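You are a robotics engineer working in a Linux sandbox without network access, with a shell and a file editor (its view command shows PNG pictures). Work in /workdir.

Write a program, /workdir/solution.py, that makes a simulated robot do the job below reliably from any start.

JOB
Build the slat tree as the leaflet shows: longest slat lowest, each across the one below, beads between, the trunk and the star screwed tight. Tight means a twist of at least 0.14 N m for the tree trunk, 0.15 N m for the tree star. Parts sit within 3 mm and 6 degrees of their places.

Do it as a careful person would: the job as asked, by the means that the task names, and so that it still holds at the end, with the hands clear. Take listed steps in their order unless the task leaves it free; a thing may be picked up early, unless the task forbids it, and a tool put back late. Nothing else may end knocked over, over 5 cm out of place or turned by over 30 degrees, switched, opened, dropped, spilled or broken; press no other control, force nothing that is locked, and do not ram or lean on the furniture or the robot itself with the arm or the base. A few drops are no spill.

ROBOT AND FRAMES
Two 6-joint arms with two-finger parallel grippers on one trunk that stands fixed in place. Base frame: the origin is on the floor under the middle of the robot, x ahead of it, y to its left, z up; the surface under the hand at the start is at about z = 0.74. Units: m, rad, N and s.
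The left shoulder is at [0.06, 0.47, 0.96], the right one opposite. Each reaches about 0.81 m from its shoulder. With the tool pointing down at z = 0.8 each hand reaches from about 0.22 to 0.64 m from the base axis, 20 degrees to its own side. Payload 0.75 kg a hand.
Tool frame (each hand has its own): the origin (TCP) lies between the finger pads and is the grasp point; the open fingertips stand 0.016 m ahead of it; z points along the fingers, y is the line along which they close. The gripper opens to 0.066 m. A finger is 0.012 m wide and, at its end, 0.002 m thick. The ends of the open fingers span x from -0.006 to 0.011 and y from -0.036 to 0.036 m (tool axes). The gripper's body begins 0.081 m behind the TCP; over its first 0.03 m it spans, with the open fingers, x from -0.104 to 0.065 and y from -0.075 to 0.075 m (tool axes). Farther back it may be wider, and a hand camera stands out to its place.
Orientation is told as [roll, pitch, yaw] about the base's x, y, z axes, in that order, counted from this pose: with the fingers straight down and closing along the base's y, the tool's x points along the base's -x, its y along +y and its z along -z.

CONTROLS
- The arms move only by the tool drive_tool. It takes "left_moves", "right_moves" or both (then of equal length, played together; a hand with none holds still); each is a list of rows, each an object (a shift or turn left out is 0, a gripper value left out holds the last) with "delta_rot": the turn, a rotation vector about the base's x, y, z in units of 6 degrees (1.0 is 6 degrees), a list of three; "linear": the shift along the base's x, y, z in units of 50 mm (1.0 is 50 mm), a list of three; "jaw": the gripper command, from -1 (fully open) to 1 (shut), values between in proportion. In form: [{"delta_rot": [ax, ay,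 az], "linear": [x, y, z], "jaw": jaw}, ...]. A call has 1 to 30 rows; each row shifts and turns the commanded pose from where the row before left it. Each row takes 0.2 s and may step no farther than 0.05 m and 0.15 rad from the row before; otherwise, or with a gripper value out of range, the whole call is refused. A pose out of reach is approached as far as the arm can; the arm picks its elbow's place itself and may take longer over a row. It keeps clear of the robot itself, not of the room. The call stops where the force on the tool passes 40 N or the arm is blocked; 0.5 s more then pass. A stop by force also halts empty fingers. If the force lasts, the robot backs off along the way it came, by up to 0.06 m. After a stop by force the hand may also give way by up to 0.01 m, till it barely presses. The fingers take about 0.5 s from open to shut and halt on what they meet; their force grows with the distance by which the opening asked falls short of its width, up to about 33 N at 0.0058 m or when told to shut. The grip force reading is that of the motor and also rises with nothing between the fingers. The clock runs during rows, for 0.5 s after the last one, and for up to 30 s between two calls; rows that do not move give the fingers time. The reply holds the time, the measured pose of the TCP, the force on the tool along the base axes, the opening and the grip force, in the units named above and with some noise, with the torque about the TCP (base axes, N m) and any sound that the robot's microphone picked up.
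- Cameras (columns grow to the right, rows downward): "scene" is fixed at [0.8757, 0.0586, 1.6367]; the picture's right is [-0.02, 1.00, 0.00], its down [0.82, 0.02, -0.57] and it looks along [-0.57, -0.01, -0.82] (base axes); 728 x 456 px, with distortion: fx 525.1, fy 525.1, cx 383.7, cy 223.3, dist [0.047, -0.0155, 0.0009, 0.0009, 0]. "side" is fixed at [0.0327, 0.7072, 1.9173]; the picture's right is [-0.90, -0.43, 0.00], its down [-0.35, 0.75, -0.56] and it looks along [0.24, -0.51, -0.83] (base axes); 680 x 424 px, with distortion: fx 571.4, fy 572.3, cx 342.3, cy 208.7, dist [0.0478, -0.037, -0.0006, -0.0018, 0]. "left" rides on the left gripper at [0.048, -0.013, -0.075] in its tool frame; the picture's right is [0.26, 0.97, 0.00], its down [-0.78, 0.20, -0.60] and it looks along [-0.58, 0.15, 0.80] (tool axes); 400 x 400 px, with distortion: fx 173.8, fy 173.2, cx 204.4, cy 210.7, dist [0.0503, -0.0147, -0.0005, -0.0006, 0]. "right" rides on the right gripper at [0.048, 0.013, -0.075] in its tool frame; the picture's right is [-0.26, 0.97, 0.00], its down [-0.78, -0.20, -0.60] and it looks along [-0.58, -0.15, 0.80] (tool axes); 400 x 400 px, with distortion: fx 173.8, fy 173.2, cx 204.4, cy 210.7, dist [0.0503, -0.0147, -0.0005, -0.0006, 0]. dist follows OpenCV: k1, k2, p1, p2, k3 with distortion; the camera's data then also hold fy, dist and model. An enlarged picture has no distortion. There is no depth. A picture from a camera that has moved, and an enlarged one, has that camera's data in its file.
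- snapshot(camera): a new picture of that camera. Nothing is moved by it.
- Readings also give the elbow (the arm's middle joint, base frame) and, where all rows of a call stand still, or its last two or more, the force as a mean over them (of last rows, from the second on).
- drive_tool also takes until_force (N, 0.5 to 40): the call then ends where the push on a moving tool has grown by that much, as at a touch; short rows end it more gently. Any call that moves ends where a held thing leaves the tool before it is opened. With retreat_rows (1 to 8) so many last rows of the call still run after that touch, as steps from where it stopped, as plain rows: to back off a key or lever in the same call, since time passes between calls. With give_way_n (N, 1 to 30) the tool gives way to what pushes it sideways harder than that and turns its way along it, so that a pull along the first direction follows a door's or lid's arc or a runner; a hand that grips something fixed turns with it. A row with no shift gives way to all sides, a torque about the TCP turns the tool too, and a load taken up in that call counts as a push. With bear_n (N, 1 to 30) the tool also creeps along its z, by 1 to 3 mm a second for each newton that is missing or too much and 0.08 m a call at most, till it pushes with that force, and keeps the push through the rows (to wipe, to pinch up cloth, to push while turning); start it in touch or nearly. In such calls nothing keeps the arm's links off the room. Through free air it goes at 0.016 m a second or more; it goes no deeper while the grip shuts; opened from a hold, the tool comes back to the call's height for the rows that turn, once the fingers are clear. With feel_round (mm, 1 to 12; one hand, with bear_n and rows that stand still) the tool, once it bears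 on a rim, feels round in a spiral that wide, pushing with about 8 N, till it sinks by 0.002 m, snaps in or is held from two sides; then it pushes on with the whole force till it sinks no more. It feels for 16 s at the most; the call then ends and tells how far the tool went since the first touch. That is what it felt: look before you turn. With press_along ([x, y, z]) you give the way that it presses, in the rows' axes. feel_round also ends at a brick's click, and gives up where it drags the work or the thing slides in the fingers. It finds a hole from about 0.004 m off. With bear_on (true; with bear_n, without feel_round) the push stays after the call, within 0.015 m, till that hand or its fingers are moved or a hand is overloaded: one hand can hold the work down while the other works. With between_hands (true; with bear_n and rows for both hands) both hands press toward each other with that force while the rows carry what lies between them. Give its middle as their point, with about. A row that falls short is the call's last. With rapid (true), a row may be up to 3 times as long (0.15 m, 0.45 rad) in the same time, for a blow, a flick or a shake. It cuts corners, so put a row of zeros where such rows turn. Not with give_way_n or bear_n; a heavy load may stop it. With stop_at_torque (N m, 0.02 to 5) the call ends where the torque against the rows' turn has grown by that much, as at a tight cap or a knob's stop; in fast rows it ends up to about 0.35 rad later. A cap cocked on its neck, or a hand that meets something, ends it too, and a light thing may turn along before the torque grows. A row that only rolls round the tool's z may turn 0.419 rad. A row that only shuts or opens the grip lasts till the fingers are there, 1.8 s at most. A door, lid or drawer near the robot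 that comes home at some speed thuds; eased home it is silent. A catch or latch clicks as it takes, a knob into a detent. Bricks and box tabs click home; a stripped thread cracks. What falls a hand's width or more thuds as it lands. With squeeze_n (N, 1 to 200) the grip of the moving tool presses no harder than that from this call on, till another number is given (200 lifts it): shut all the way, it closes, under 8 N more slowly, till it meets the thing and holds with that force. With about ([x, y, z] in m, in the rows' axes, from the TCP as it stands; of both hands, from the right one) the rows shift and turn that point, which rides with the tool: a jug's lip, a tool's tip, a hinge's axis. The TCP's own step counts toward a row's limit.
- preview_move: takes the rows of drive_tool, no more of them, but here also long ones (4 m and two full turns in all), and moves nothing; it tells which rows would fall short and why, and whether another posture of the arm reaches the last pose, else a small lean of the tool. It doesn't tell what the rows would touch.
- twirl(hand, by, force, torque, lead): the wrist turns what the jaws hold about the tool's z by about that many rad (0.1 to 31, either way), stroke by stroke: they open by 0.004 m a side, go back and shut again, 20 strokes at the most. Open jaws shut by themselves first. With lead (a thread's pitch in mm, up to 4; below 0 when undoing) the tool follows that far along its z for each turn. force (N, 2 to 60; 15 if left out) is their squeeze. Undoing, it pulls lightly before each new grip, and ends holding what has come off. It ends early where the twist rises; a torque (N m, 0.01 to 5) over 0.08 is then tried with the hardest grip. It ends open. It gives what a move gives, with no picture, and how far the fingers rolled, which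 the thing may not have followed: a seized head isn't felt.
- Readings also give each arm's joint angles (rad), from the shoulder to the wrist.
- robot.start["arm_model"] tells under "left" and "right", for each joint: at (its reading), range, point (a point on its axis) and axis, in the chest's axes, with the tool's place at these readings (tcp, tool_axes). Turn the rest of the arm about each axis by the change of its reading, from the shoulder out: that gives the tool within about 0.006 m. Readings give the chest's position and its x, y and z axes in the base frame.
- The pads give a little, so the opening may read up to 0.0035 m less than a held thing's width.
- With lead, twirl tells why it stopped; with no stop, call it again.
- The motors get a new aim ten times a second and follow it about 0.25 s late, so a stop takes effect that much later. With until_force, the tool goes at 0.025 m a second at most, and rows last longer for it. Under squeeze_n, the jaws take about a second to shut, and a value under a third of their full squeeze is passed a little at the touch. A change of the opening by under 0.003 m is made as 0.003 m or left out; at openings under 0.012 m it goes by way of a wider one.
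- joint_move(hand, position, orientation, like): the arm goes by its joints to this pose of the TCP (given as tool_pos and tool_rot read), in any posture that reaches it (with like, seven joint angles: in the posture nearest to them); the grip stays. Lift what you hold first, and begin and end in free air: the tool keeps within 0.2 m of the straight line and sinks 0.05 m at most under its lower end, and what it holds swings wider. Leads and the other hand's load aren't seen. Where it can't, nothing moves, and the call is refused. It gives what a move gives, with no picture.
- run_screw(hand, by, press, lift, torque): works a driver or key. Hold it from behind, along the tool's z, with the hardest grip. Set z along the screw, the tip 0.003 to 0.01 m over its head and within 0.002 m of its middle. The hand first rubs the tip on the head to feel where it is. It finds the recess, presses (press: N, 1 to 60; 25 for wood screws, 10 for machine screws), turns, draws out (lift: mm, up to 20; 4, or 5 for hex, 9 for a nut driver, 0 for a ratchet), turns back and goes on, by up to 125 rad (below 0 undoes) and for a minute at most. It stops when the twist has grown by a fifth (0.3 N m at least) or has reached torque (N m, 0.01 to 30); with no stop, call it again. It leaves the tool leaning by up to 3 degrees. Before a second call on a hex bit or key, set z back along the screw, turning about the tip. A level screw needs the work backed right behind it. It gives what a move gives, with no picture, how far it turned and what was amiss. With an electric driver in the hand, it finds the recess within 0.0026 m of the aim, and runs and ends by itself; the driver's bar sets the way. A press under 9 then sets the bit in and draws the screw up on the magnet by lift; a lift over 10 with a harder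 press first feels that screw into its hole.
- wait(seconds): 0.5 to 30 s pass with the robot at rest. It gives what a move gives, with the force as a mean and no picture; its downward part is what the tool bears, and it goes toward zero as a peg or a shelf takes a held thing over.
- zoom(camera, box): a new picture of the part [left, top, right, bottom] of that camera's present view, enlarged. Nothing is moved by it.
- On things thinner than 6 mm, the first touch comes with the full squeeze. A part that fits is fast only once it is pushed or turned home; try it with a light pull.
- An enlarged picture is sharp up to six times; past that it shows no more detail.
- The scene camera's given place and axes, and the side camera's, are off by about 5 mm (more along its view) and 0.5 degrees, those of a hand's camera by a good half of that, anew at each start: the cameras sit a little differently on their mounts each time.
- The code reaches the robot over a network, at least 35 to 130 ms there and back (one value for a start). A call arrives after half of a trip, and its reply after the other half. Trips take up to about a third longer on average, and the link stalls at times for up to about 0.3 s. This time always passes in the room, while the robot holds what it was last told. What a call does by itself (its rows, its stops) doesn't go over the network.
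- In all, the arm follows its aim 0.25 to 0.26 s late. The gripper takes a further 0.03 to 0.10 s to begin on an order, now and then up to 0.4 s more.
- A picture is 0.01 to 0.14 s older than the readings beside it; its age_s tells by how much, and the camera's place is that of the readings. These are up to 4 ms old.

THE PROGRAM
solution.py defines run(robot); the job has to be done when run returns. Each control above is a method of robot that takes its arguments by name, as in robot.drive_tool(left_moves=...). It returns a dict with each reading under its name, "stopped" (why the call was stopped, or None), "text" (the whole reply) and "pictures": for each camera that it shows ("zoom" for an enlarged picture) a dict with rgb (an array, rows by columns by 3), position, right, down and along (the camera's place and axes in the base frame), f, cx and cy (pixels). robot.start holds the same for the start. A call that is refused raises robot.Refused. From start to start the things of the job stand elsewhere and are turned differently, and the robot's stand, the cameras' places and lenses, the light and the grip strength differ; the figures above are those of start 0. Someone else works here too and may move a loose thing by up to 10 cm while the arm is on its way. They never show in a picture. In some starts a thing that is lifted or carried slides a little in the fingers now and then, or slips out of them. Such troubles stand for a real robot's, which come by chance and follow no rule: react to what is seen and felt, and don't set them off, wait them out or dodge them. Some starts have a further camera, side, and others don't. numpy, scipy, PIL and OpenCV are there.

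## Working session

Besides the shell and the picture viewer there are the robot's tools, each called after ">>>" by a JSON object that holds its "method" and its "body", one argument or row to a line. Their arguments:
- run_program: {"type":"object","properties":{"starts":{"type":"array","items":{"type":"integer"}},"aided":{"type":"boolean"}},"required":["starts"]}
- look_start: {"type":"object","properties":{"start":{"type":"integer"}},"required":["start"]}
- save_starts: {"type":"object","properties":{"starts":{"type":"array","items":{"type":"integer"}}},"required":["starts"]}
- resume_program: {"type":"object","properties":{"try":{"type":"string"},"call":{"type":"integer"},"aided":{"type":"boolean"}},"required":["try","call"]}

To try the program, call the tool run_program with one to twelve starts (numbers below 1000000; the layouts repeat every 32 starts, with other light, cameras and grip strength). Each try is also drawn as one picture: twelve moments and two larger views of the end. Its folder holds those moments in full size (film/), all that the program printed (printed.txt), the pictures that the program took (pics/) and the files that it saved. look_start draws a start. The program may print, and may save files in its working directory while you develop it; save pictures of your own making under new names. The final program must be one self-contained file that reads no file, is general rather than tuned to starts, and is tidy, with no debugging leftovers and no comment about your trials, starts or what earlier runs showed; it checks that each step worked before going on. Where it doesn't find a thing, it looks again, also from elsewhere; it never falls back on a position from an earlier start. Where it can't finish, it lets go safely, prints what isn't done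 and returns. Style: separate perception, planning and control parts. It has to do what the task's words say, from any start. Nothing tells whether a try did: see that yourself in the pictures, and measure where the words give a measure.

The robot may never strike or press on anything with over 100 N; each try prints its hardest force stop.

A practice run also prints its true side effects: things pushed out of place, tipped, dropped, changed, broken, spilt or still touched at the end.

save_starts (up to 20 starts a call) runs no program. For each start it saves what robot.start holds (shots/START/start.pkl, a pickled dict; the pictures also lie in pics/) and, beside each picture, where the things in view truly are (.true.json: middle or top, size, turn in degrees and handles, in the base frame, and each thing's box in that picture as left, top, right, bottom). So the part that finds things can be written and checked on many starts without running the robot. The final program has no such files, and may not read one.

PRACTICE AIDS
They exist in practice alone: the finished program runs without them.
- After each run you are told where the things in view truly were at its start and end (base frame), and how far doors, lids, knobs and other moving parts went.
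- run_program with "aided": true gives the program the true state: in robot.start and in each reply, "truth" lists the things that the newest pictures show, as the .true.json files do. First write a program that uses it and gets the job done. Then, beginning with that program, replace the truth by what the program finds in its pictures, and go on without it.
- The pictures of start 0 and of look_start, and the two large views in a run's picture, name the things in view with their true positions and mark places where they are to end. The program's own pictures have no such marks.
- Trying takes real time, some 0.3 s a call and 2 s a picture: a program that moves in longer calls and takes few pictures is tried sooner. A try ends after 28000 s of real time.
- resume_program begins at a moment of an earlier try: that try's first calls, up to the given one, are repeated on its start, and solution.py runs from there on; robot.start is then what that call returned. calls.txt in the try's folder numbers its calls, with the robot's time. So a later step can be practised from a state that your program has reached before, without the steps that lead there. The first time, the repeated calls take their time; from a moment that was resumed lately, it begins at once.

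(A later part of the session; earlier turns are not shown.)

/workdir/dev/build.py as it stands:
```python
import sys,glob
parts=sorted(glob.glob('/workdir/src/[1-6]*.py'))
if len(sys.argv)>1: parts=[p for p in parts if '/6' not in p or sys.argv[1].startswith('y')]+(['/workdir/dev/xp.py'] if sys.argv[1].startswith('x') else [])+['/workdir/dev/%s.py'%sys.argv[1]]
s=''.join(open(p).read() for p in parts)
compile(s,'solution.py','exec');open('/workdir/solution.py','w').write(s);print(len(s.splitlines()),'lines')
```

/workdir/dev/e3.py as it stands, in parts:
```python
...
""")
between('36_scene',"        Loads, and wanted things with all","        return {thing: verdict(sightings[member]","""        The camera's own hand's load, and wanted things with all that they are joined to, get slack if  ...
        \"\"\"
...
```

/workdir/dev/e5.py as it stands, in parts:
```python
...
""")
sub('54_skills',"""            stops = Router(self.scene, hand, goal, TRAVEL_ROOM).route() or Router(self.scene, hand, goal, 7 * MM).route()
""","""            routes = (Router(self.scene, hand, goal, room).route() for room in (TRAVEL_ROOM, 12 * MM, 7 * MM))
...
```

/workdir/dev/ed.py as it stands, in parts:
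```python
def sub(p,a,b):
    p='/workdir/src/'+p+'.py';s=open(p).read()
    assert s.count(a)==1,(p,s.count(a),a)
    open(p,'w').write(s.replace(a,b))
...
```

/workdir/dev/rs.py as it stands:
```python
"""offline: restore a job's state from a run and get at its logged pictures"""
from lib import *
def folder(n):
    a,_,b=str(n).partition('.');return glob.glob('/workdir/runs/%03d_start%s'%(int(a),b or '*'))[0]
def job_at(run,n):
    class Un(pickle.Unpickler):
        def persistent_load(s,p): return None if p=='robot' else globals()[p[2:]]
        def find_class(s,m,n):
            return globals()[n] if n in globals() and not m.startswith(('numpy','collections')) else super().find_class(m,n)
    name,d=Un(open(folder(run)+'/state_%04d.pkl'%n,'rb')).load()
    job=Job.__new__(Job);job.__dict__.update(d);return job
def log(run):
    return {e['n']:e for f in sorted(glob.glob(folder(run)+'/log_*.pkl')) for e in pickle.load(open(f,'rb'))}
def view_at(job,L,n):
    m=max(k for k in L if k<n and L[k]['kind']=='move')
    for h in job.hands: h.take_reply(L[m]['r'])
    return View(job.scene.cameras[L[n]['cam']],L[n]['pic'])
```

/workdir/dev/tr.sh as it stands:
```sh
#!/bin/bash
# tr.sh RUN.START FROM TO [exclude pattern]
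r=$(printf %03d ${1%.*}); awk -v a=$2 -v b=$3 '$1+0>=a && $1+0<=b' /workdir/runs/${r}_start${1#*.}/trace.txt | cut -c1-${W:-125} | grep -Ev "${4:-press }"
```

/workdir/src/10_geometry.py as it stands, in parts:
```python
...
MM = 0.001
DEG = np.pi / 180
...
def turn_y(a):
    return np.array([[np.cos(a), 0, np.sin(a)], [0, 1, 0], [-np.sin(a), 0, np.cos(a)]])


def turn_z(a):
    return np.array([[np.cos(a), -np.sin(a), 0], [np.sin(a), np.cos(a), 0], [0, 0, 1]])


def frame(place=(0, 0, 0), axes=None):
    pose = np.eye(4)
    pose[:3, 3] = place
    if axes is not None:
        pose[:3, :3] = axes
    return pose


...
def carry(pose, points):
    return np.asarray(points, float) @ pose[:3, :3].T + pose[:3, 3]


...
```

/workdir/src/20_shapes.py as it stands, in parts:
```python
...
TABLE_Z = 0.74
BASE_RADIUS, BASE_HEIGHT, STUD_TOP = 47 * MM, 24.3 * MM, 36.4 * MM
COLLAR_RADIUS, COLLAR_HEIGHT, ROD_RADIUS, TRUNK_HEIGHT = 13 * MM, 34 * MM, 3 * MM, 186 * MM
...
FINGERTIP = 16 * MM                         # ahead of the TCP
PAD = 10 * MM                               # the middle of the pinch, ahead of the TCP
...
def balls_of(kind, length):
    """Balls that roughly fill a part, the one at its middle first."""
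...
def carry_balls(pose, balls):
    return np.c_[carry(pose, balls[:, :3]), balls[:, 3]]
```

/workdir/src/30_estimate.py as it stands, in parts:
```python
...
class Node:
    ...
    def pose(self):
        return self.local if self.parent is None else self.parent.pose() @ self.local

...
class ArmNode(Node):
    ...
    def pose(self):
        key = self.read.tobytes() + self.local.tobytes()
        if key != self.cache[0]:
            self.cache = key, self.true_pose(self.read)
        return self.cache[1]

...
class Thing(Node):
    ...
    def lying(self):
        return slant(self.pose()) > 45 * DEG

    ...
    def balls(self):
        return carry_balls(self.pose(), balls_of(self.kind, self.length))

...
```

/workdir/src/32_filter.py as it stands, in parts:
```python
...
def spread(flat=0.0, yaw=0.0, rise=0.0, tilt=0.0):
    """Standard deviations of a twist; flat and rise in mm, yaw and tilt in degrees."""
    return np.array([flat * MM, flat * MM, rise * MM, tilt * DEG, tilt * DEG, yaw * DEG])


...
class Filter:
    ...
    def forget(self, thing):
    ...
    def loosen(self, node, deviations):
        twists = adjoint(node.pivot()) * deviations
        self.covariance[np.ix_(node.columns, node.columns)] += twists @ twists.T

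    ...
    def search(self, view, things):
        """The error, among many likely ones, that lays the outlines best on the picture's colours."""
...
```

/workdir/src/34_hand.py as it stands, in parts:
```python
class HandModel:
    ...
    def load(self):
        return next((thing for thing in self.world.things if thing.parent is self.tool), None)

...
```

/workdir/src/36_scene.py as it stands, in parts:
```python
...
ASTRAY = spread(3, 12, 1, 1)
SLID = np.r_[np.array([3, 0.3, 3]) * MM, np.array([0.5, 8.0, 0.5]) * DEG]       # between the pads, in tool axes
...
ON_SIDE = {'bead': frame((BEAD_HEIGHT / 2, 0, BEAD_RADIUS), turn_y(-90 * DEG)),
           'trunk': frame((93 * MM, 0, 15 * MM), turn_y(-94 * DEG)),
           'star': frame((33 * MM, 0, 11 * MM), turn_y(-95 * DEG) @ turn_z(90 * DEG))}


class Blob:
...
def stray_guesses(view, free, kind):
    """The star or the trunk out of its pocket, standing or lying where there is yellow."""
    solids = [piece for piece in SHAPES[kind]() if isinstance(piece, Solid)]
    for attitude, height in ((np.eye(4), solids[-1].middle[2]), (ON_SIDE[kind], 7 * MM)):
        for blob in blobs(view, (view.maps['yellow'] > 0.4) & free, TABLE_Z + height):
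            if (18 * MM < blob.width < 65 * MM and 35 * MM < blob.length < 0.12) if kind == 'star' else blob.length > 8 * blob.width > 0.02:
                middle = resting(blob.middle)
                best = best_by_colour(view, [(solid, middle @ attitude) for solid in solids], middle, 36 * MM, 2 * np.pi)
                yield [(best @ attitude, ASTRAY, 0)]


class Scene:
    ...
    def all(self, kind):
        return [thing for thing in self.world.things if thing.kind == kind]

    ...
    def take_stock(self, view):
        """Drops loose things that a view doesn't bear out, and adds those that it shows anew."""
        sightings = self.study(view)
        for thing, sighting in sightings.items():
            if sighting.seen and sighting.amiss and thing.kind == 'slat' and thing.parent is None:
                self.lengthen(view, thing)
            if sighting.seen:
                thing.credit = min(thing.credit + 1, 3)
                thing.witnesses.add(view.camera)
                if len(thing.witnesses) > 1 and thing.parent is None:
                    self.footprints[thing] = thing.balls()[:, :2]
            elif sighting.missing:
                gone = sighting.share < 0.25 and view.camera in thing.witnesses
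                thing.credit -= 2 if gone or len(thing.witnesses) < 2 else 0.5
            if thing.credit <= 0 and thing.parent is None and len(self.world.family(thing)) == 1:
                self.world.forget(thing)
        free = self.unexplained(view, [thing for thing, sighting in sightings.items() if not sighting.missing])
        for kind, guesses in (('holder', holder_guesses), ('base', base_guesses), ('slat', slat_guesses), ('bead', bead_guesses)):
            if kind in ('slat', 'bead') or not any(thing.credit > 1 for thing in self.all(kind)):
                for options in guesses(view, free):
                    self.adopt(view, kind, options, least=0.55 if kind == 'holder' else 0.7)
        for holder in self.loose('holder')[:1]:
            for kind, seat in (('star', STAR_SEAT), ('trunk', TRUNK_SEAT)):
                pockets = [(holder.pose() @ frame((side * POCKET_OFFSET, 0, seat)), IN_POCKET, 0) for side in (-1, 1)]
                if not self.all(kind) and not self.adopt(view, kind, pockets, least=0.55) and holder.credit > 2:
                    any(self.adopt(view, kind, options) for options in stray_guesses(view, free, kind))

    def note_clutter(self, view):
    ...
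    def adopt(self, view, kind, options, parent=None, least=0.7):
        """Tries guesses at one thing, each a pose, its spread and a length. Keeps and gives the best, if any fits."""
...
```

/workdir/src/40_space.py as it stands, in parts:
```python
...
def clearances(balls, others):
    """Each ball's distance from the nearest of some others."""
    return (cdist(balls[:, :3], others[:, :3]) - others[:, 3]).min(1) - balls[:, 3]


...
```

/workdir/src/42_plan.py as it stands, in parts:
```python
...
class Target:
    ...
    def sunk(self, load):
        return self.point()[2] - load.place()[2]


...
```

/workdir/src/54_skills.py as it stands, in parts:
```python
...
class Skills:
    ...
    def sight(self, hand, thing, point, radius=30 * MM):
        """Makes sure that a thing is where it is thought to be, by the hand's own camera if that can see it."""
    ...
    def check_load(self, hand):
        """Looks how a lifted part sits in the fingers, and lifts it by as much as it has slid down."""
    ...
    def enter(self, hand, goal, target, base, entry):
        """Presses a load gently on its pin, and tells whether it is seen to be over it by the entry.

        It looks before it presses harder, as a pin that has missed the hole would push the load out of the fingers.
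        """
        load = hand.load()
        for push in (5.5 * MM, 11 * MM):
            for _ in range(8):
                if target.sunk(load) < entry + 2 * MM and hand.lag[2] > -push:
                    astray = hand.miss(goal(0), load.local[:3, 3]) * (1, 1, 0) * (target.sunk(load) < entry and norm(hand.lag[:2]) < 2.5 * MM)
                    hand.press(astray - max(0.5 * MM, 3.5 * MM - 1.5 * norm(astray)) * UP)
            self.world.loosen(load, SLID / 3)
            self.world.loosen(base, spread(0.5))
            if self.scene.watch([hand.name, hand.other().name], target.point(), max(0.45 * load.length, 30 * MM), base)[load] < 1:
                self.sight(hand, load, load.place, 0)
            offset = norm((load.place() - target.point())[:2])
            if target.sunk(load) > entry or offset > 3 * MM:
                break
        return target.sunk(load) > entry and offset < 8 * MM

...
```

```bash
cd /workdir/dev; cat > t.py <<'E'
from rs import *
L=log('49.284')
for n in sorted(L):
    e=L[n]
    if e['kind']=='pic' and 144<=n<=235 and e.get('truth'):
        T=[t for t in e['truth'] if t['name'] in('tree trunk',)] if isinstance(e['truth'],list) else None
        est=[p for k,l,p in e.get('things',[]) if k=='trunk']
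        if T and est:
            p=est[0]
            print(n,e['cam'][:2],T[0]['centre'],T[0]['tilt'],T[0]['yaw'],'est mid',(carry(p,(0,0,TRUNK_HEIGHT/2))/MM).round(1),'axis',(p[:3,2]).round(3),'tool',(e['tools'][1][0][:3,3]/MM).round(1),e['tools'][1][0][:3,2].round(2))
    elif e['kind']=='move' and (165<n<173 or 193<n<201): print(n,e['r']['right_tool_pos'],e['r']['right_finger_gap'],e['r']['right_contact_force'],list(e['args']))
print(PAD,FINGERTIP,TABLE_Z,BASE_HEIGHT,STUD_TOP,COLLAR_HEIGHT,TRUNK_HEIGHT)
E
python t.py; sed -n 1,171p ../src/20_shapes.py | grep -n -i -B2 -A22 'finger' | head -90
```

```text
144 sc [0.461, -0.026, 0.763] 103 -113.0 est mid [ 487.7 -288.6  838.1] axis [0. 0. 1.] tool [ 219.6 -272.4 1032.5] [ 0.01 -0.   -1.  ]
145 si [0.461, -0.026, 0.763] 103 -113.0 est mid [459.5 -39.5 748.9] axis [ 0.92  0.38 -0.07] tool [ 219.6 -272.3 1032.5] [ 0.01 -0.   -1.  ]
146 sc [0.461, -0.026, 0.763] 103 -113.0 est mid [447.7 -28.8 748. ] axis [ 0.97  0.24 -0.07] tool [ 219.6 -272.3 1032.5] [ 0.01 -0.   -1.  ]
147 sc [0.461, -0.026, 0.763] 103 -113.0 est mid [447.7 -28.9 747.9] axis [ 0.97  0.24 -0.07] tool [ 219.6 -272.3 1032.4] [ 0.01 -0.   -1.  ]
148 sc [0.461, -0.026, 0.763] 103 -113.0 est mid [447.6 -28.9 747.9] axis [ 0.97  0.24 -0.07] tool [ 219.6 -272.3 1032.4] [ 0.01 -0.   -1.  ]
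149 sc [0.461, -0.026, 0.763] 103 -113.0 est mid [447.6 -28.9 747.8] axis [ 0.97  0.24 -0.07] tool [ 219.6 -272.3 1032.4] [ 0.01 -0.   -1.  ]
154 sc [0.461, -0.026, 0.763] 103 -113.0 est mid [447.5 -29.  747.7] axis [ 0.97  0.24 -0.08] tool [ 219.6 -272.3 1032.4] [ 0.01 -0.   -1.  ]
155 si [0.461, -0.026, 0.763] 103 -113.0 est mid [447.5 -29.  747.7] axis [ 0.97  0.24 -0.08] tool [ 219.6 -272.2 1032.4] [ 0.01 -0.   -1.  ]
156 sc [0.461, -0.026, 0.763] 103 -113.0 est mid [447.5 -28.9 747.6] axis [ 0.97  0.24 -0.08] tool [ 219.6 -272.2 1032.4] [ 0.01 -0.   -1.  ]
157 sc [0.461, -0.026, 0.763] 103 -113.0 est mid [447.4 -28.9 747.5] axis [ 0.97  0.24 -0.08] tool [ 219.6 -272.2 1032.4] [ 0.01 -0.   -1.  ]
158 sc [0.461, -0.026, 0.763] 103 -113.0 est mid [447.4 -28.9 747.5] axis [ 0.97  0.24 -0.08] tool [ 219.6 -272.2 1032.4] [ 0.01 -0.   -1.  ]
159 sc [0.461, -0.026, 0.763] 103 -113.0 est mid [447.3 -29.  747.5] axis [ 0.97  0.24 -0.08] tool [ 219.6 -272.2 1032.4] [ 0.01 -0.   -1.  ]
164 ri [0.461, -0.026, 0.763] 103 -113.0 est mid [447.5 -28.8 747.3] axis [ 0.97  0.24 -0.08] tool [453.9 -26.4 809.4] [ 0.01 -0.   -1.  ]
165 ri [0.461, -0.026, 0.763] 103 -113.0 est mid [447.5 -28.8 747.3] axis [ 0.97  0.24 -0.08] tool [453.9 -26.4 809.4] [ 0.01 -0.   -1.  ]
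166 [0.4546, -0.0236, 0.7772] 0.026 [-0.3, 1.3, 3.5] ['right_moves']
167 ri [0.461, -0.026, 0.763] 103 -113.0 est mid [448.1 -28.7 748.5] axis [ 0.97  0.24 -0.07] tool [454.4 -28.3 776.2] [-0. -0. -1.]
168 [0.4533, -0.0243, 0.7652] 0.026 [-10.8, -11.8, 1.8] ['right_moves']
169 [0.4561, -0.0212, 0.7631] 0.026 [-10.7, -12.3, 2.4] ['right_moves']
170 [0.4553, -0.0221, 0.7587] 0.026 [6.3, 7.3, 2.2] ['right_moves']
171 [0.4527, -0.0181, 0.7585] 0.0008 [11.0, 13.8, 3.3] ['right_moves', 'squeeze_n']
172 [0.4512, -0.0165, 0.7587] 0.0253 [6.6, 9.0, 1.3] ['right_moves']
181 sc [0.459, -0.022, 0.763] 103 -113.0 est mid [448.1 -28.7 748.5] axis [ 0.97  0.24 -0.07] tool [ 218.8 -269.8 1037.4] [ 0.01  0.   -1.  ]
182 si [0.459, -0.022, 0.763] 103 -113.0 est mid [448.3 -28.7 748.8] axis [ 0.97  0.24 -0.07] tool [ 218.8 -269.8 1037.4] [ 0.01  0.   -1.  ]
183 sc [0.459, -0.022, 0.763] 103 -113.0 est mid [442.2 -25.3 747.6] axis [ 0.97  0.24 -0.08] tool [ 218.8 -269.8 1037.4] [ 0.01  0.   -1.  ]
184 sc [0.459, -0.022, 0.763] 103 -113.0 est mid [442.1 -25.4 747.5] axis [ 0.97  0.24 -0.08] tool [ 218.8 -269.8 1037.4] [ 0.01  0.   -1.  ]
185 sc [0.459, -0.022, 0.763] 103 -113.0 est mid [442.1 -25.4 747.4] axis [ 0.97  0.24 -0.08] tool [ 218.8 -269.8 1037.4] [ 0.01  0.   -1.  ]
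186 sc [0.459, -0.022, 0.763] 103 -113.0 est mid [442.1 -25.4 747.4] axis [ 0.97  0.24 -0.08] tool [ 218.8 -269.8 1037.4] [ 0.01  0.   -1.  ]
191 ri [0.459, -0.022, 0.763] 103 -113.0 est mid [442.2 -25.2 747.5] axis [ 0.97  0.24 -0.08] tool [451.6 -21.7 808.8] [ 0.02  0.01 -1.  ]
192 ri [0.459, -0.022, 0.763] 103 -113.0 est mid [442.2 -25.2 747.5] axis [ 0.97  0.24 -0.08] tool [451.6 -21.7 808.8] [ 0.02  0.01 -1.  ]
194 ri [0.459, -0.022, 0.763] 103 -113.0 est mid [442.3 -25.2 747.8] axis [ 0.97  0.24 -0.08] tool [448.1 -26.9 775.5] [-0.01 -0.01 -1.  ]
195 [0.4491, -0.0195, 0.7661] 0.0257 [-11.2, -11.8, 2.4] ['right_moves']
196 [0.4499, -0.0187, 0.7626] 0.0257 [-10.6, -12.6, 2.6] ['right_moves']
197 [0.4499, -0.018, 0.7616] 0.0257 [-1.9, -2.4, 3.0] ['right_moves']
198 [0.4493, -0.0189, 0.7585] 0.0253 [9.3, 9.2, 7.0] ['right_moves']
199 [0.4477, -0.0168, 0.7585] 0.0008 [0.3, 1.7, 4.5] ['right_moves', 'squeeze_n']
200 [0.4503, -0.0224, 0.7583] 0.0243 [5.3, 3.7, 9.8] ['right_moves']
209 sc [0.458, -0.018, 0.763] 103 -114.0 est mid [442.3 -25.2 747.8] axis [ 0.97  0.24 -0.08] tool [ 218.  -271.1 1036. ] [ 0. -0. -1.]
210 si [0.458, -0.018, 0.763] 103 -114.0 est mid [442.3 -25.1 747.8] axis [ 0.97  0.24 -0.08] tool [ 218.  -271.1 1036. ] [ 0. -0. -1.]
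211 sc [0.458, -0.018, 0.763] 103 -114.0 est mid [441.  -22.  748.4] axis [ 0.97  0.24 -0.07] tool [ 218.  -271.1 1036. ] [ 0. -0. -1.]
212 sc [0.458, -0.018, 0.763] 103 -114.0 est mid [441.  -22.1 748.3] axis [ 0.97  0.24 -0.07] tool [ 218.  -271.1 1036. ] [ 0. -0. -1.]
213 sc [0.458, -0.018, 0.763] 103 -114.0 est mid [441.  -22.1 748.2] axis [ 0.97  0.24 -0.07] tool [ 218.  -271.1 1036. ] [ 0. -0. -1.]
214 sc [0.458, -0.018, 0.763] 103 -114.0 est mid [440.9 -22.1 748.2] axis [ 0.97  0.24 -0.07] tool [ 218.  -271.1 1036. ] [ 0. -0. -1.]
219 sc [0.458, -0.018, 0.763] 103 -114.0 est mid [441.  -22.1 748.1] axis [ 0.97  0.24 -0.07] tool [ 218.  -271.1 1036. ] [ 0. -0. -1.]
220 si [0.458, -0.018, 0.763] 103 -114.0 est mid [441.  -22.1 748.1] axis [ 0.97  0.24 -0.07] tool [ 218.1 -271.  1036. ] [ 0. -0. -1.]
221 sc [0.458, -0.018, 0.763] 103 -114.0 est mid [441.  -22.1 748.1] axis [ 0.97  0.24 -0.07] tool [ 218.1 -271.  1036. ] [ 0. -0. -1.]
222 sc [0.458, -0.018, 0.763] 103 -114.0 est mid [441.  -22.1 748. ] axis [ 0.97  0.24 -0.07] tool [ 218.1 -271.  1036. ] [ 0. -0. -1.]
223 sc [0.458, -0.018, 0.763] 103 -114.0 est mid [440.9 -22.1 748. ] axis [ 0.97  0.24 -0.07] tool [ 218.1 -271.  1036. ] [ 0. -0. -1.]
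224 sc [0.458, -0.018, 0.763] 103 -114.0 est mid [440.9 -22.1 748. ] axis [ 0.97  0.24 -0.07] tool [ 218.1 -271.  1036. ] [ 0. -0. -1.]
229 sc [0.458, -0.018, 0.763] 103 -114.0 est mid [440.9 -22.1 748. ] axis [ 0.97  0.24 -0.07] tool [ 218.1 -271.  1036. ] [ 0. -0. -1.]
230 si [0.458, -0.018, 0.763] 103 -114.0 est mid [440.9 -22.1 747.9] axis [ 0.97  0.24 -0.07] tool [ 218.1 -271.  1036. ] [ 0. -0. -1.]
231 sc [0.458, -0.018, 0.763] 103 -114.0 est mid [440.9 -22.  747.9] axis [ 0.97  0.24 -0.07] tool [ 218.1 -271.  1036. ] [ 0. -0. -1.]
232 sc [0.458, -0.018, 0.763] 103 -114.0 est mid [440.9 -22.  747.8] axis [ 0.97  0.24 -0.07] tool [ 218.1 -271.  1036. ] [ 0. -0. -1.]
233 sc [0.458, -0.018, 0.763] 103 -114.0 est mid [440.8 -22.1 747.8] axis [ 0.97  0.24 -0.07] tool [ 218.1 -271.  1036. ] [ 0. -0. -1.]
234 sc [0.458, -0.018, 0.763] 103 -114.0 est mid [440.8 -22.  747.7] axis [ 0.97  0.24 -0.08] tool [ 218.1 -271.  1036. ] [ 0. -0. -1.]
0.01 0.016 0.74 0.024300000000000002 0.0364 0.034 0.186
13-TRUNK_SEAT, STAR_SEAT = 5 * MM, 8 * MM      # floors of the holder's two pockets
14-POCKET_OFFSET = 40 * MM
15:FINGERTIP = 16 * MM                         # ahead of the TCP
16-PAD = 10 * MM                               # the middle of the pinch, ahead of the TCP
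17-FULL_GAP = 66 * MM
18-
19-
20-class Solid:
21-    """A convex piece of a thing. Its outline is looked for in pictures unless paint is None."""
22-
23-    def __init__(self, points, paint, coarse=None, waist=(0, -np.inf, np.inf)):
24-        """The waist is an axis and two bounds on it, beyond which lie the ends of a long thing."""
25-        self.points, self.paint, self.waist = np.asarray(points, float), paint, waist
26-        self.coarse = self.points if coarse is None else coarse
27-        self.planes = np.unique(ConvexHull(self.coarse).equations.round(6), axis=0)
28-        self.middle = (self.coarse.min(0) + self.coarse.max(0)) / 2
29-        self.radius = np.linalg.norm(self.coarse - self.middle, axis=1).max()
30-        self.girth = np.ptp(self.coarse, axis=0).min()
31-
32-    def stretches(self, points, eye, pixel):
33-        """Masks that split outline points, each with whether it is a landmark."""
34-        axis, low, high = self.waist
35-        below, above = points[:, axis] < low, points[:, axis] > high
36-        return [(~below & ~above, False), (below, True), (above, True)]
37-
--
134-
135-
136:def finger_shape(side):
137:    """A finger in tool axes, with its pad on the plane y = 0, from sections (half width, y, y, z)."""
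138-    sections = [(7, 0, 2, 16), (12, 0, 9, -10), (19, 5, 17, -38), (29, 7, 27, -52), (27, 7, 27, -81)]
139-    corners = MM * np.array([[(s * x, side * y, z) for s in (-1, 1) for y in (inner, outer)] for x, inner, outer, z in sections])
140-    return [Solid(corners[:3].reshape(-1, 3), None), Solid(corners[2:].reshape(-1, 3), None)]
141-
142-
143-DECK = box((-300, -700, 778), (181, 700, 841))    # the robot's own platform, in the base frame
144-
145:# Balls (x, y, z, radius) in tool axes: the finger rail, the wrist, the bracket and the camera.
146-PALM_BALLS = MM * np.array(
147-    [(x, y, -96, 17) for x in (-15, 15) for y in (-60, -36, -12, 12, 36, 60)]
148-    + [(0, 0, z, 32) for z in (-125, -150, -175, -200)]
149-    + [(-45, 0, -125, 20), (-80, -10, -110, 25), (-80, 10, -110, 25), (53, -13, -80, 13), (53, 13, -80, 13)], float)
150-
151:# Balls that fill a finger, from its tip on, with its pad on the plane y = 0.
152:FINGER_BALLS = MM * np.array([(side * x, y, z, radius) for x, y, z, radius in (
153-    (4, 1, 13, 3), (5, 2, 5, 4), (7, 4, -7, 5), (9, 7, -21, 7), (11, 11, -37, 9), (17, 17, -55, 13), (17, 17, -72, 13))
154-    for side in (-1, 1)], float)
155-
156-
157-def balls_of(kind, length):
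158-    """Balls that roughly fill a part, the one at its middle first."""
159-    if kind == 'slat':
160-        ends = length / 2 / MM - 11
161-        return MM * np.array([(x, 0, 5, 12) for x in np.r_[0, np.linspace(-ends, ends, 8)]])
162-    if kind == 'holder':
163-        return MM * np.array([(x, 0, 0, 33) for x in (0, -55, -28, 28, 55)], float)
164-    if kind == 'base':
165-        return np.c_[np.vstack([(0, 0, 12 * MM), rings([(33 * MM, 12 * MM)], 10)]), np.full(11, 16 * MM)]
166-    return MM * np.array({'bead': [(0, 0, 7, 11)], 'star': [(0, 0, 39, 28), (0, 0, 7, 12)],
167-                          'trunk': [(0, 0, z, 15 if z < 34 else 7) for z in (90, 10, 24, 45, 60, 75, 105, 120, 150, 180)]}[kind], float)
168-
169-
170-def carry_balls(pose, balls):
171-    return np.c_[carry(pose, balls[:, :3]), balls[:, 3]]
```

```bash
cd /workdir; cat > dev/t.py <<'E'
import glob,re,numpy as np
rows=[]
for f in sorted(glob.glob('/workdir/runs/0[34][0-9]_*/trace.txt')):
    step=None
    for l in open(f):
        m=re.match(r'\s*\d+\s+\d+\s+(set_trunk|set_star|add_layer)',l)
        if m: step=m.group(1)
        m=re.search(r"enter \((?:np\.)?(True|False)_?, '\[(.*)\]'",l)
        if m:
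            v=np.array(m.group(2).split(),float);rows.append((step,m.group(1),np.hypot(*v[:2]),v[2],f.split('/')[-2]))
for s in('set_trunk','set_star','add_layer'):
    R=[r for r in rows if r[0]==s and r[1]=='True']
    o=np.array([r[2] for r in R]);print(s,len(R),np.percentile(o,[50,90,99]).round(1),[(round(r[2],1),r[3],r[4]) for r in R if r[2]>2.5])
    print('  False',[(round(r[2],1),r[3],r[4]) for r in rows if r[0]==s and r[1]=='False'])
E
python dev/t.py | sed 's/np.float64//g'; sed -n 1,14p src/20_shapes.py
```

```text
set_trunk 153 [0.7 1.4 3.6] [((5.0), (-6.0), '032_start123'), ((7.7), (-2.8), '049_start284')]
  False [((3.6), (-0.3), '030_start118'), ((2.7), (0.1), '030_start118'), ((2.7), (-1.6), '032_start123'), ((5.9), (-0.1), '032_start129'), ((4.0), (-0.4), '033_start142'), ((1.9), (-0.3), '042_start214'), ((2.0), (0.5), '043_start218'), ((5.8), (0.4), '043_start218'), ((3.6), (0.1), '045_start245'), ((4.2), (0.2), '048_start266'), ((2.3), (0.1), '048_start267'), ((3.5), (0.4), '048_start267'), ((2.1), (-0.3), '049_start271'), ((5.7), (-0.2), '049_start271'), ((3.1), (0.7), '049_start271')]
set_star 140 [0.4 0.7 1. ] []
  False []
add_layer 1553 [0.7 1.2 1.7] [((3.0), (-7.3), '046_start255')]
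  False [((0.9), (-4.7), '030_start111'), ((1.9), (-1.1), '033_start135'), ((0.8), (-2.7), '033_start135'), ((0.8), (-4.5), '037_start165'), ((3.4), (-0.7), '037_start166'), ((3.1), (0.8), '038_start172'), ((0.6), (-0.4), '038_start176'), ((3.2), (0.6), '041_start199'), ((2.0), (-0.7), '041_start202'), ((2.3), (-1.1), '041_start216'), ((1.3), (-0.6), '043_start222'), ((0.7), (-0.3), '043_start222'), ((3.9), (-0.6), '043_start224'), ((2.1), (-2.0), '043_start227'), ((1.5), (-1.9), '043_start228'), ((1.6), (-0.3), '045_start249'), ((1.0), (-0.9), '046_start260'), ((3.5), (0.3), '046_start262'), ((0.8), (-4.6), '048_start263'), ((2.2), (-0.5), '048_start268'), ((3.1), (-0.2), '048_start271'), ((3.8), (1.1), '048_start273'), ((0.8), (0.9), '049_start279'), ((1.0), (-4.3), '049_start282'), ((2.0), (-1.9), '049_start286')]

# ======================================================================================
# Shapes. A part's origin is the middle of its underside, with z along its hole.
# ======================================================================================

TABLE_Z = 0.74
BASE_RADIUS, BASE_HEIGHT, STUD_TOP = 47 * MM, 24.3 * MM, 36.4 * MM
COLLAR_RADIUS, COLLAR_HEIGHT, ROD_RADIUS, TRUNK_HEIGHT = 13 * MM, 34 * MM, 3 * MM, 186 * MM
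SLAT_LENGTHS = [190 * MM, 165 * MM, 140 * MM, 115 * MM, 90 * MM, 65 * MM]
SLAT_WIDTH, SLAT_HEIGHT, HOLE_RADIUS = 23.6 * MM, 10.8 * MM, 3.5 * MM
BEAD_RADIUS, BEAD_HEIGHT = 10.3 * MM, 14.8 * MM
STAR_HEIGHT, STAR_RADIUS, STAR_THICKNESS = 67 * MM, 28 * MM, 11.3 * MM
TRUNK_SEAT, STAR_SEAT = 5 * MM, 8 * MM      # floors of the holder's two pockets
POCKET_OFFSET = 40 * MM
```

```bash
cd /workdir/dev; cat ed.py; cat > e.py <<'E'
from ed import *
sub('54_skills',"return target.sunk(load) > entry and offset < 8 * MM","return target.sunk(load) > entry and offset < 4 * MM")
sub('54_skills',"""        self.world.loosen(base, spread(0.5))
        self.sight(hand, pin, lambda""","""        self.world.loosen(base, spread(0.5))
        if load.kind == 'trunk':
            self.world.loosen(load, SLID / 2)
            self.check_load(hand)
        self.sight(hand, pin, lambda""")
sub('36_scene',"""turn_y(-95 * DEG) @ turn_z(90 * DEG))}
""","""turn_y(-95 * DEG) @ turn_z(90 * DEG))}
PROPPED = frame((91 * MM, 0, BASE_HEIGHT + 16 * MM), turn_y(-102 * DEG))        # the trunk with its collar on the base
""")
sub('36_scene',"""    for attitude, height in ((np.eye(4), solids[-1].middle[2]), (ON_SIDE[kind], 7 * MM)):
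""","""    for attitude, height in [(np.eye(4), solids[-1].middle[2]), (ON_SIDE[kind], 7 * MM)] + [(PROPPED, 17 * MM)] * (kind == 'trunk'):
""")
sub('36_scene',"""                    any(self.adopt(view, kind, options) for options in stray_guesses(view, free, kind))
""","""                    any(self.adopt(view, kind, [(pose, ASTRAY, 0)]) for pose in stray_guesses(view, free, kind) if not self.in_base(kind, pose))

    def in_base(self, kind, pose):
        return any(clearances(carry_balls(pose, balls_of(kind, 0)), base.balls()).min() < -11 * MM for base in self.all('base'))
""")
sub('36_scene',"yield [(best @ attitude, ASTRAY, 0)]","yield best @ attitude")
E
python e.py; cat > t.py <<'E'
from rs import *
for run,st,ns in(('49.284',128,(144,145,146,147)),):
    L=log(run)
    for n in ns:
        job=job_at(run,st);job.world.forget(job.trunk)
        v=view_at(job,L,n);job.scene.take_stock(v)
        for t in job.scene.all('trunk'):
            p=t.pose();print(n,L[n]['cam'],(carry(p,(0,0,TRUNK_HEIGHT/2))/MM).round(1),p[:3,2].round(2),t.parent and t.parent.kind,t.lying())
E
python build.py y1; python t.py
```

```text
def sub(p,a,b):
    p='/workdir/src/'+p+'.py';s=open(p).read()
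    assert s.count(a)==1,(p,s.count(a),a)
    open(p,'w').write(s.replace(a,b))
def between(p,a,b,new):
    p='/workdir/src/'+p+'.py';s=open(p).read();i=s.index(a);j=s.index(b,i) if b else len(s);open(p,'w').write(s[:i]+new+s[j:])
2941 lines
144 scene [455.  -28.8 760.7] [ 0.95  0.25 -0.21] None True
145 side [458.  -28.9 760.9] [ 0.94  0.26 -0.21] None True
146 scene [455.3 -27.9 761. ] [ 0.95  0.24 -0.2 ] None True
147 scene [455.1 -28.  760.7] [ 0.95  0.24 -0.21] None True
```

```bash
cd /workdir; rm -rf runs/049_*/pics; sed -n 85,92p runs/049_start284/calls.txt | cut -c1-120; echo "REPLAY=('49.284',89); STOP='thread slat 1'" > dev/opt.py; python dev/build.py y1
```

```text
85 135.8 s zoom
86 137.1 s snapshot
87 137.4 s zoom
88 144.4 s drive_tool
89 146.3 s drive_tool
90 146.4 s snapshot
91 147.2 s zoom
92 150.5 s drive_tool
2941 lines
```

>>> {"method": "resume_program", "body": {
  "try": "049_start284",
  "call": 89,
  "aided": true
}}

```text
start 284: the program ran to its end; ended at 306 s after 141 calls; force stops 0; side effects: none; picture: runs/050_start284/film.png
truly, at the start (base frame, m): cast stone base middle [0.399, -0.025, 0.758], turned -31.0 degrees; tree slat middle [0.412, 0.169, 0.745], turned -86.0 degrees; barrel bead middle [0.435, -0.173, 0.747], turned 180.0 degrees; tree slat middle [0.582, 0.07, 0.745], turned -90.0 degrees; barrel bead middle [0.305, -0.187, 0.747], turned 179.0 degrees; tree slat middle [0.282, 0.046, 0.745], turned -95.0 degrees; barrel bead middle [0.347, -0.23, 0.747], turned 148.0 degrees; tree slat middle [0.528, 0.121, 0.745], turned -101.0 degrees; barrel bead middle [0.425, -0.308, 0.747], turned -168.0 degrees; tree slat middle [0.36, 0.167, 0.745], turned -85.0 degrees; barrel bead middle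 [0.287, -0.334, 0.747], turned -19.0 degrees; tree slat middle [0.475, 0.143, 0.745], turned -96.0 degrees; tree trunk middle [0.495, -0.207, 0.838], turned 178.0 degrees; tree star middle [0.491, -0.287, 0.781], turned -92.0 degrees; trunk holder middle [0.493, -0.247, 0.748], turned -92.0 degrees; ring quarter middle [0.326, -0.485, 0.749], turned -92.0 degrees
truly, at the end (base frame, m): cast stone base middle [0.353, -0.05, 0.758], turned -18.0 degrees; tree slat middle [0.412, 0.169, 0.745], turned -86.0 degrees; barrel bead middle [0.435, -0.173, 0.747], turned 180.0 degrees; tree slat middle [0.582, 0.07, 0.745], turned -90.0 degrees; barrel bead middle [0.305, -0.187, 0.747], turned 179.0 degrees; tree slat middle [0.282, 0.046, 0.745], turned -95.0 degrees; barrel bead middle [0.347, -0.23, 0.747], turned 148.0 degrees; tree slat middle [0.528, 0.121, 0.745], turned -101.0 degrees; barrel bead middle [0.425, -0.308, 0.747], turned -168.0 degrees; tree slat middle [0.36, 0.167, 0.745], turned -85.0 degrees; barrel bead middle [0.287, -0.334, 0.747], turned -19.0 degrees; tree slat middle [0.475, 0.143, 0.745], turned -96.0 degrees; tree trunk middle [0.214, -0.103, 0.739], turned -109.0 degrees; tree star middle [0.49, -0.287, 0.781], turned -92.0 degrees; ring quarter middle [0.326, -0.485, 0.749], turned -92.0 degrees; trunk holder middle [0.493, -0.247, 0.748], turned -93.0 degrees
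To screw the trunk tight: the trunk is not where it was
To put the trunk on the base: the fingers missed the trunk
To put the trunk on the base: the trunk was out of reach
To put the trunk on the base: the trunk was out of reach
To put the trunk on the base: the trunk was out of reach
To put the trunk on the base: the trunk was out of reach
To put the trunk on the base: the trunk was out of reach
To put the trunk on the base: the trunk was out of reach
Not done: put the trunk on the base; screw the trunk tight; thread slat 1; thread bead 1; thread slat 2; set slat 2 across; thread bead 2; thread slat 3; set slat 3 across; thread bead 3; thread slat 4; set slat 4 across; thread bead 4; thread slat 5; set slat 5 across; thread bead 5; thread slat 6; set slat 6 across; check the slats; put the star on; screw the star tight; check the tree
calls 230 sim 282 real 172 cpu 46
```

```bash
cd /workdir; W=150 dev/tr.sh 50.284 87 180 zzzz | grep -v again; cd dev; cat > t.py <<'E'
from rs import *
L=log(sys.argv[1])
for n in sorted(L):
    e=L[n]
    if e['kind']=='pic' and int(sys.argv[2])<=n<=int(sys.argv[3]) and e.get('truth'):
        T=[t for t in e['truth'] if t['name'] in('tree trunk',)]
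        est=[p for k,l,p in e.get('things',[]) if k=='trunk']
        if T and est:
            p=est[0]
            print(n,e['cam'][:2],T[0]['centre'],T[0]['tilt'],T[0]['yaw'],'est mid',(carry(p,(0,0,TRUNK_HEIGHT/2))/MM).round(1),'axis',(p[:3,2]/DEG).round(1)[:2],'tool',(e['tools'][1][0][:3,3]/MM).round(1),(e['tools'][1][0][:3,2]/DEG).round(1)[:2],e['tools'][1][1])
E
cp t.py tk.py; python tk.py 50.284 84 130
```

```text
  87   134   . riz 0.1mm 0.0deg ho9 be9 ST5 tr8 0.3s
  87   134   thread right base 0.0025
  88   144    -- live from here
  92   146    . lez 0.0mm 0.0deg BA4 BE5 BE4 0.9s
  92   146    . scz 0.4mm 0.0deg ba9 sl6 be9 tr8 0.2s
  92   146    . siz 1.4mm 0.1deg ho9 ba9 be9 be9 be9 tr9 0.2s
  93   146    . ri 0.8mm 0.2deg ba9 sl6 sl9 be9 be9 be9 be9 tr9 0.2s
  94   146    . riz 0.3mm 0.0deg ba8 sl9 tr8 0.1s
  96   165    . ri 0.2mm 0.1deg ba9 sl6 sl9 be9 be9 be9 be9 tr9 0.2s
  97   165    . riz 0.2mm 0.0deg ba9 sl9 tr8 0.1s
 102   171    . lez 0.0mm 0.0deg ba7 BE3 be9 tr8 0.2s
 102   171    . scz 0.1mm 0.0deg ba9 sl7? sl7 be9 be9 tr9 0.2s
 102   171    . riz 0.1mm 0.1deg ba9 tr8 0.1s
 104   173    . lez 0.0mm 0.0deg BA5 BE2 BE5 tr8 0.6s
 106   177    line_up (True, '[-0.1  0.3 -2.8]')
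 107   178    press right [-0.1  0.3 -3. ] lag [-0.2  0.4 -2.6] z 779.0
 108   180    press right [-0.2  0.2 -3.1] lag [-0.7  0.7 -3.8] z 777.0
 109   181    press right [-0.9  0.3 -2.1] lag [-1.6  1.  -3.2] z 774.3
 110   182    press right [-0.9  0.2 -2.2] lag [-1.2  1.4 -2.6] z 771.5
 112   182    . riz 0.1mm 0.0deg ba9 tr7 0.1s
 112   182    . lez 0.1mm 0.0deg ba6 BE1 BE4 tr9 0.3s
 112   182    enter (True, '[ 0.4  0.1 -4.8]')
 113   185    press right [-0. -0. -3.] lag [-2.   1.1 -4.1] z 770.2
 114   186    press right [-0. -0. -3.] lag [-2.   1.1 -7.1] z 770.2
 115   188    press right [-0. -0. -3.] lag [ -2.1   1.  -10.1] z 770.2
 116   190   press right [ 0.   0.  10.1] lag [-0.6  2.7 -3.2] z 953.6
 117   191   press right [0.  0.  3.2] lag [-0.8  1.6 -4.5] z 958.0
 118   192   press right [0.  0.  4.5] lag [-0.7  1.2 -5.1] z 963.2
 119   196   roll 1.24 False 0.0 q6 -1.22
 120   199   roll 1.24 False 0.02 q6 0.02
 121   202   roll 1.24 False 0.02 q6 1.27
 122   206   roll 1.23 False 0.03 q6 2.50
 122   206   spin (False, 0.03, 'gap 5.0', 'z 30.1')
 122   206  screw_trunk
 123   206   . lez 0.1mm 0.0deg ba6 BE2 be9 tr0? 0.2s
 123   206   regrip G(right trunk lean0 off0 c0.00) base 5.1
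 125   207    . ri 0.1mm 0.1deg ho7 ba9 sl9 be9 be9 be9 TR0 0.3s
 126   211    roll -5.10 False -0.02 q6 -2.60
 127   211    . ri 0.5mm 0.1deg ho9 ba8 sl8 sl8 be9 be9 be9 be6 TR0 0.3s
 128   211    . riz 0.2mm 0.0deg BA5 sl6 TR0 0.3s
 129   211    . lez 0.3mm 0.1deg ho9 ba9 BE3 be9 tr0? 0.3s
 130   211    . scz 0.4mm 0.0deg ba9 sl9 sl6 be9 be9 TR0 0.3s
 130   211    . ri 0.1mm 0.0deg ho9 ba8 sl8 sl9 be9 be9 be9 be6 TR0 0.3s
 130   211    SETBACK the trunk is not where it was
 130   211  recover 1
 137   236    locate_tree
 139   236     . scz 0.1mm 0.0deg ho9 ba9 sl9 sl9 sl9 sl9 be9 be9 be9 be9 be9 st7 TR0 0.5s
 139   236     . siz 1.5mm 0.1deg ho9 ba9 sl9 sl9 sl9 sl9 sl9 be9 be9 be9 be9 be9 st8 TR0 0.5s
 139   236     relocate False
 139   236     relocate False
 139   236     . scz 0.2mm 0.0deg ho9 ba9 sl9 sl9 sl9 sl9 be9 be9 be9 be9 be9 st7 TR0 0.5s
 139   236     . siz 0.2mm 0.0deg ho9 ba9 sl8 sl8 sl9 sl9 sl9 be9 be9 be9 be9 be9 st8 TR0 0.5s
 139   236    inspect_top
 143   236     . lez 1.8mm 0.5deg ho9 ba9 be9 be9 st9 TR0 0.4s
 143   236     . riz 1.0mm 0.4deg ba9 sl9 sl7 sl9? TR0 0.4s
 143   236     . scz 0.2mm 0.0deg ba9 sl9 sl9 be9 be9 be9 TR0 0.3s
 143   236     . siz 0.1mm 0.0deg ho9 ba9 sl9 be9 be9 be9 be9 be9 st7 TR0 0.4s
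 149   236    . sc 0.1mm 0.0deg ho9 ba9 sl9 sl9 sl9 sl9 sl9 sl9 be9 be9 be9 be9 be9 st9 0.3s
 149   236    . si 0.4mm 0.0deg ho9 ba9 sl9 sl9 sl9 sl9 sl9 sl9 be9 be9 be9 be8 be9 st9 0.3s
 150   236    . scz 0.2mm 0.0deg ho9 ba9 sl9 sl9 sl9 sl9 sl9 be9 be9 be9 be9 be9 st9 0.3s
 151   236    . scz 0.3mm 0.0deg ba9 sl9 sl9 sl9 sl9 sl9 sl9 tr9 0.2s
 152   236    . scz 0.1mm 0.0deg ho9 ba9 sl9 sl9 sl9 sl9 sl9 sl9? be9 be9 be9 st9 0.3s
 153   236    . scz 0.2mm 0.0deg ba9 sl9 sl9 sl9 sl9 sl9 0.2s
 153   236    = holder(3,4) base(3,4) slat165(3,4) slat115(3,4) slat65(3,3) slat190(3,4) slat90(3,4) slat140(3,4) bead(3,3) bead(3,3) bead(3,4) bead(3
 153   236  set_trunk
 154   250   pick G(right trunk lean-1 off0 c0.00)
 157   258    . ri 1.1mm 0.2deg ba9 sl8 TR3 0.2s
 158   258    . riz 0.0mm 0.0deg TR2 0.1s
 158   258      REFIT trunk 3.7mm 0.5deg
 160   261    . ri 0.5mm 0.1deg ba9 sl9 TR5 0.2s
 161   261    . riz 0.5mm 0.1deg tr6 0.1s
 166   269    holds (False, 0.0)
 166   269    SETBACK the fingers missed the trunk
 166   269  recover 1
 170   282    inspect_top
 176   282    . sc 0.5mm 0.0deg ho9 ba9 sl9 sl9 sl9 sl9 sl9 sl9 be9 be9 be9 be9 be9 st9 tr9 0.3s
 176   282    . si 0.3mm 0.0deg ho9 ba9 sl9 sl9 sl9 sl9 sl9 sl9 be9 be9 be8 be8 be9 st9 TR1 0.6s
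 177   282    . scz 0.3mm 0.0deg ho9 ba9 sl9 sl9 sl9 sl9 sl9 be9 be9 be9 be9 be9 st9 tr6 0.2s
 178   282    . scz 0.4mm 0.0deg ba9 sl9 sl9 sl9 sl9 sl9 sl9 tr8 0.3s
 179   282    . scz 0.1mm 0.0deg ho9 ba9 sl9 sl9 sl9 sl9 sl9 sl9? be9 be9 be9 st9 0.3s
 180   282    . scz 0.1mm 0.0deg ba9 sl9 sl9 sl9 sl9 sl9 0.2s
 180   282    = holder(3,4) base(3,4) slat165(3,4) slat115(3,4) slat65(3,3) slat190(3,4) slat90(3,4) slat140(3,4) bead(3,3) bead(3,3) bead(3,4) bead(3
 180   282  set_trunk
 180   282   SETBACK the trunk was out of reach
 180   282  recover 2
 180   282    inspect_top
84 sc [0.498, -0.207, 0.872] 1 178.0 est mid [ 495.4 -209.6  871.5] axis [-0.4 -0.3] tool [ 495.4 -209.4  934.1] [0.5 0.1] 0.0047
85 si [0.498, -0.207, 0.872] 1 178.0 est mid [ 495.4 -209.6  871.5] axis [-0.4 -0.3] tool [ 495.4 -209.4  934.1] [0.5 0.1] 0.0047
86 ri [0.498, -0.207, 0.872] 1 178.0 est mid [ 495.3 -209.6  871.5] axis [-0.4 -0.3] tool [ 495.2 -209.4  934.2] [0.4 0.1] 0.0047
87 ri [0.498, -0.207, 0.872] 1 178.0 est mid [ 495.3 -209.6  871.5] axis [-0.3 -0.3] tool [ 495.2 -209.4  934.1] [0.4 0.1] 0.0047
90 le [0.335, -0.029, 0.874] 4 -27.0 est mid [332.2 -30.2 873.5] axis [-4.2 -0.9] tool [326.7 -32.  961.8] [-0.1 -0.1] 0.005
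91 sc [0.335, -0.029, 0.874] 4 -27.0 est mid [332.2 -30.2 873.5] axis [-4.2 -0.9] tool [326.7 -32.  961.8] [-0.1 -0.1] 0.005
92 si [0.335, -0.029, 0.874] 4 -27.0 est mid [332.2 -30.2 873.5] axis [-4.2 -0.9] tool [326.7 -32.  961.8] [-0.1 -0.1] 0.005
93 ri [0.335, -0.029, 0.874] 4 -27.0 est mid [332.  -30.4 873.4] axis [-4.2 -1. ] tool [326.8 -32.  961.1] [-0.2 -0.2] 0.005
94 ri [0.335, -0.029, 0.874] 4 -27.0 est mid [332.  -30.5 873.4] axis [-4.2 -0.9] tool [326.8 -31.9 960.8] [-0.2 -0.2] 0.005
96 ri [0.334, -0.029, 0.904] 4 -27.0 est mid [331.  -30.4 903.1] axis [-4.1 -0.8] tool [326.1 -31.7 990.7] [-0.4 -0.3] 0.005
97 ri [0.334, -0.029, 0.904] 4 -27.0 est mid [331.  -30.4 903. ] axis [-4.1 -0.8] tool [326.  -31.5 990.5] [-0.3 -0.4] 0.005
100 le [0.353, -0.049, 0.882] 0 -27.0 est mid [349.1 -50.8 881.5] axis [-0.2 -0. ] tool [350.3 -50.8 968.9] [-4.3 -1.1] 0.005
101 sc [0.353, -0.049, 0.882] 0 -27.0 est mid [349.1 -50.8 881.5] axis [-0.2 -0. ] tool [350.3 -50.8 968.9] [-4.3 -1.1] 0.005
102 ri [0.353, -0.049, 0.882] 0 -27.0 est mid [349.1 -50.8 881.5] axis [-0.2 -0. ] tool [350.3 -50.8 968.9] [-4.3 -1.1] 0.005
104 le [0.353, -0.049, 0.879] 0 -27.0 est mid [349.4 -50.5 878.8] axis [-0.3 -0.2] tool [350.4 -50.7 966.2] [-4.2 -0.9] 0.005
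111 ri [0.352, -0.049, 0.865] 1 -27.0 est mid [348.7 -50.7 864.7] axis [-0.5 -0.5] tool [349.5 -51.3 951.8] [-4.2 -0.9] 0.005
112 le [0.352, -0.049, 0.865] 1 -27.0 est mid [348.7 -50.7 864.7] axis [-0.5 -0.5] tool [349.5 -51.3 951.8] [-4.2 -0.9] 0.005
123 le [0.347, -0.053, 0.878] 4 47.0 est mid [349.2 -49.9 863.2] axis [0. 0.] tool [348.7 -50.4 965. ] [-3.3 -0.6] 0.005
125 ri [0.217, -0.103, 0.747] 98 166.0 est mid [350.1 -50.4 863.2] axis [0. 0.] tool [348.8 -50.5 965. ] [-3.2 -0.6] 0.03
127 ri [0.214, -0.103, 0.739] 103 -109.0 est mid [349.3 -50.5 863.2] axis [0. 0.] tool [347.7 -50.8 966.8] [-3.9 -0.3] 0.03
128 ri [0.214, -0.103, 0.739] 103 -109.0 est mid [350.2 -50.1 863.2] axis [0. 0.] tool [348.1 -50.8 967.1] [-3.9 -0.3] 0.03
129 le [0.214, -0.103, 0.739] 103 -109.0 est mid [349.5 -50.  863.2] axis [0. 0.] tool [347.9 -50.7 967.1] [-3.9 -0.3] 0.03
130 sc [0.214, -0.103, 0.739] 103 -109.0 est mid [349.3 -50.5 863.2] axis [0. 0.] tool [347.7 -50.8 966.8] [-3.9 -0.3] 0.03
```

```bash
cd /workdir; cat > dev/t.py <<'E'
import glob,re,numpy as np
rows=[]
for f in sorted(glob.glob('/workdir/runs/0[345][0-9]_*/trace.txt')):
    Ls=open(f).read().split('\n')
    for i,l in enumerate(Ls):
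        if ' spin (' in l:
            j=i-1
            while ' roll ' in Ls[j] or '!!' in Ls[j]: j-=1
            ups=[]
            while True:
                m=re.search(r'press right \[(.*?)\] lag \[(.*?)\] z (\S+)',Ls[j])
                if not m: break
                s=float(m.group(1).split()[2]);lag=float(m.group(2).split()[2])
                if s<=0: break
                ups.append((s,lag));j-=1
            if ups: rows.append((f.split('/')[-2],ups[::-1]))
print(len(rows))
rise=[-sum(l for s,l in u) for _,u in rows]
print(np.percentile(rise,[5,25,50,75,90,95]).round(1))
for r,x in zip(rows,rise):
    if len(r[1])>1: print(r,round(x,1))
E
python dev/t.py; grep -n 'bear(' src/*
```

```text
35
[-0.5 -0.2  0.   0.1  0.2  0.7]
('050_start284', [(10.1, -3.2), (3.2, -4.5), (4.5, -5.1)]) 12.8
src/50_control.py:122:    def bear(self, depth, slope=0.0):
src/54_skills.py:95:                hand.bear(6 * MM)
src/54_skills.py:217:        hand.bear(*HOLDING_DOWN)
src/54_skills.py:235:        hand.bear(0)
src/54_skills.py:249:            hand.bear(10 * MM)
src/54_skills.py:251:                hand.other().bear(*HOLDING_DOWN)
src/54_skills.py:252:                hand.bear(10 * MM)
```

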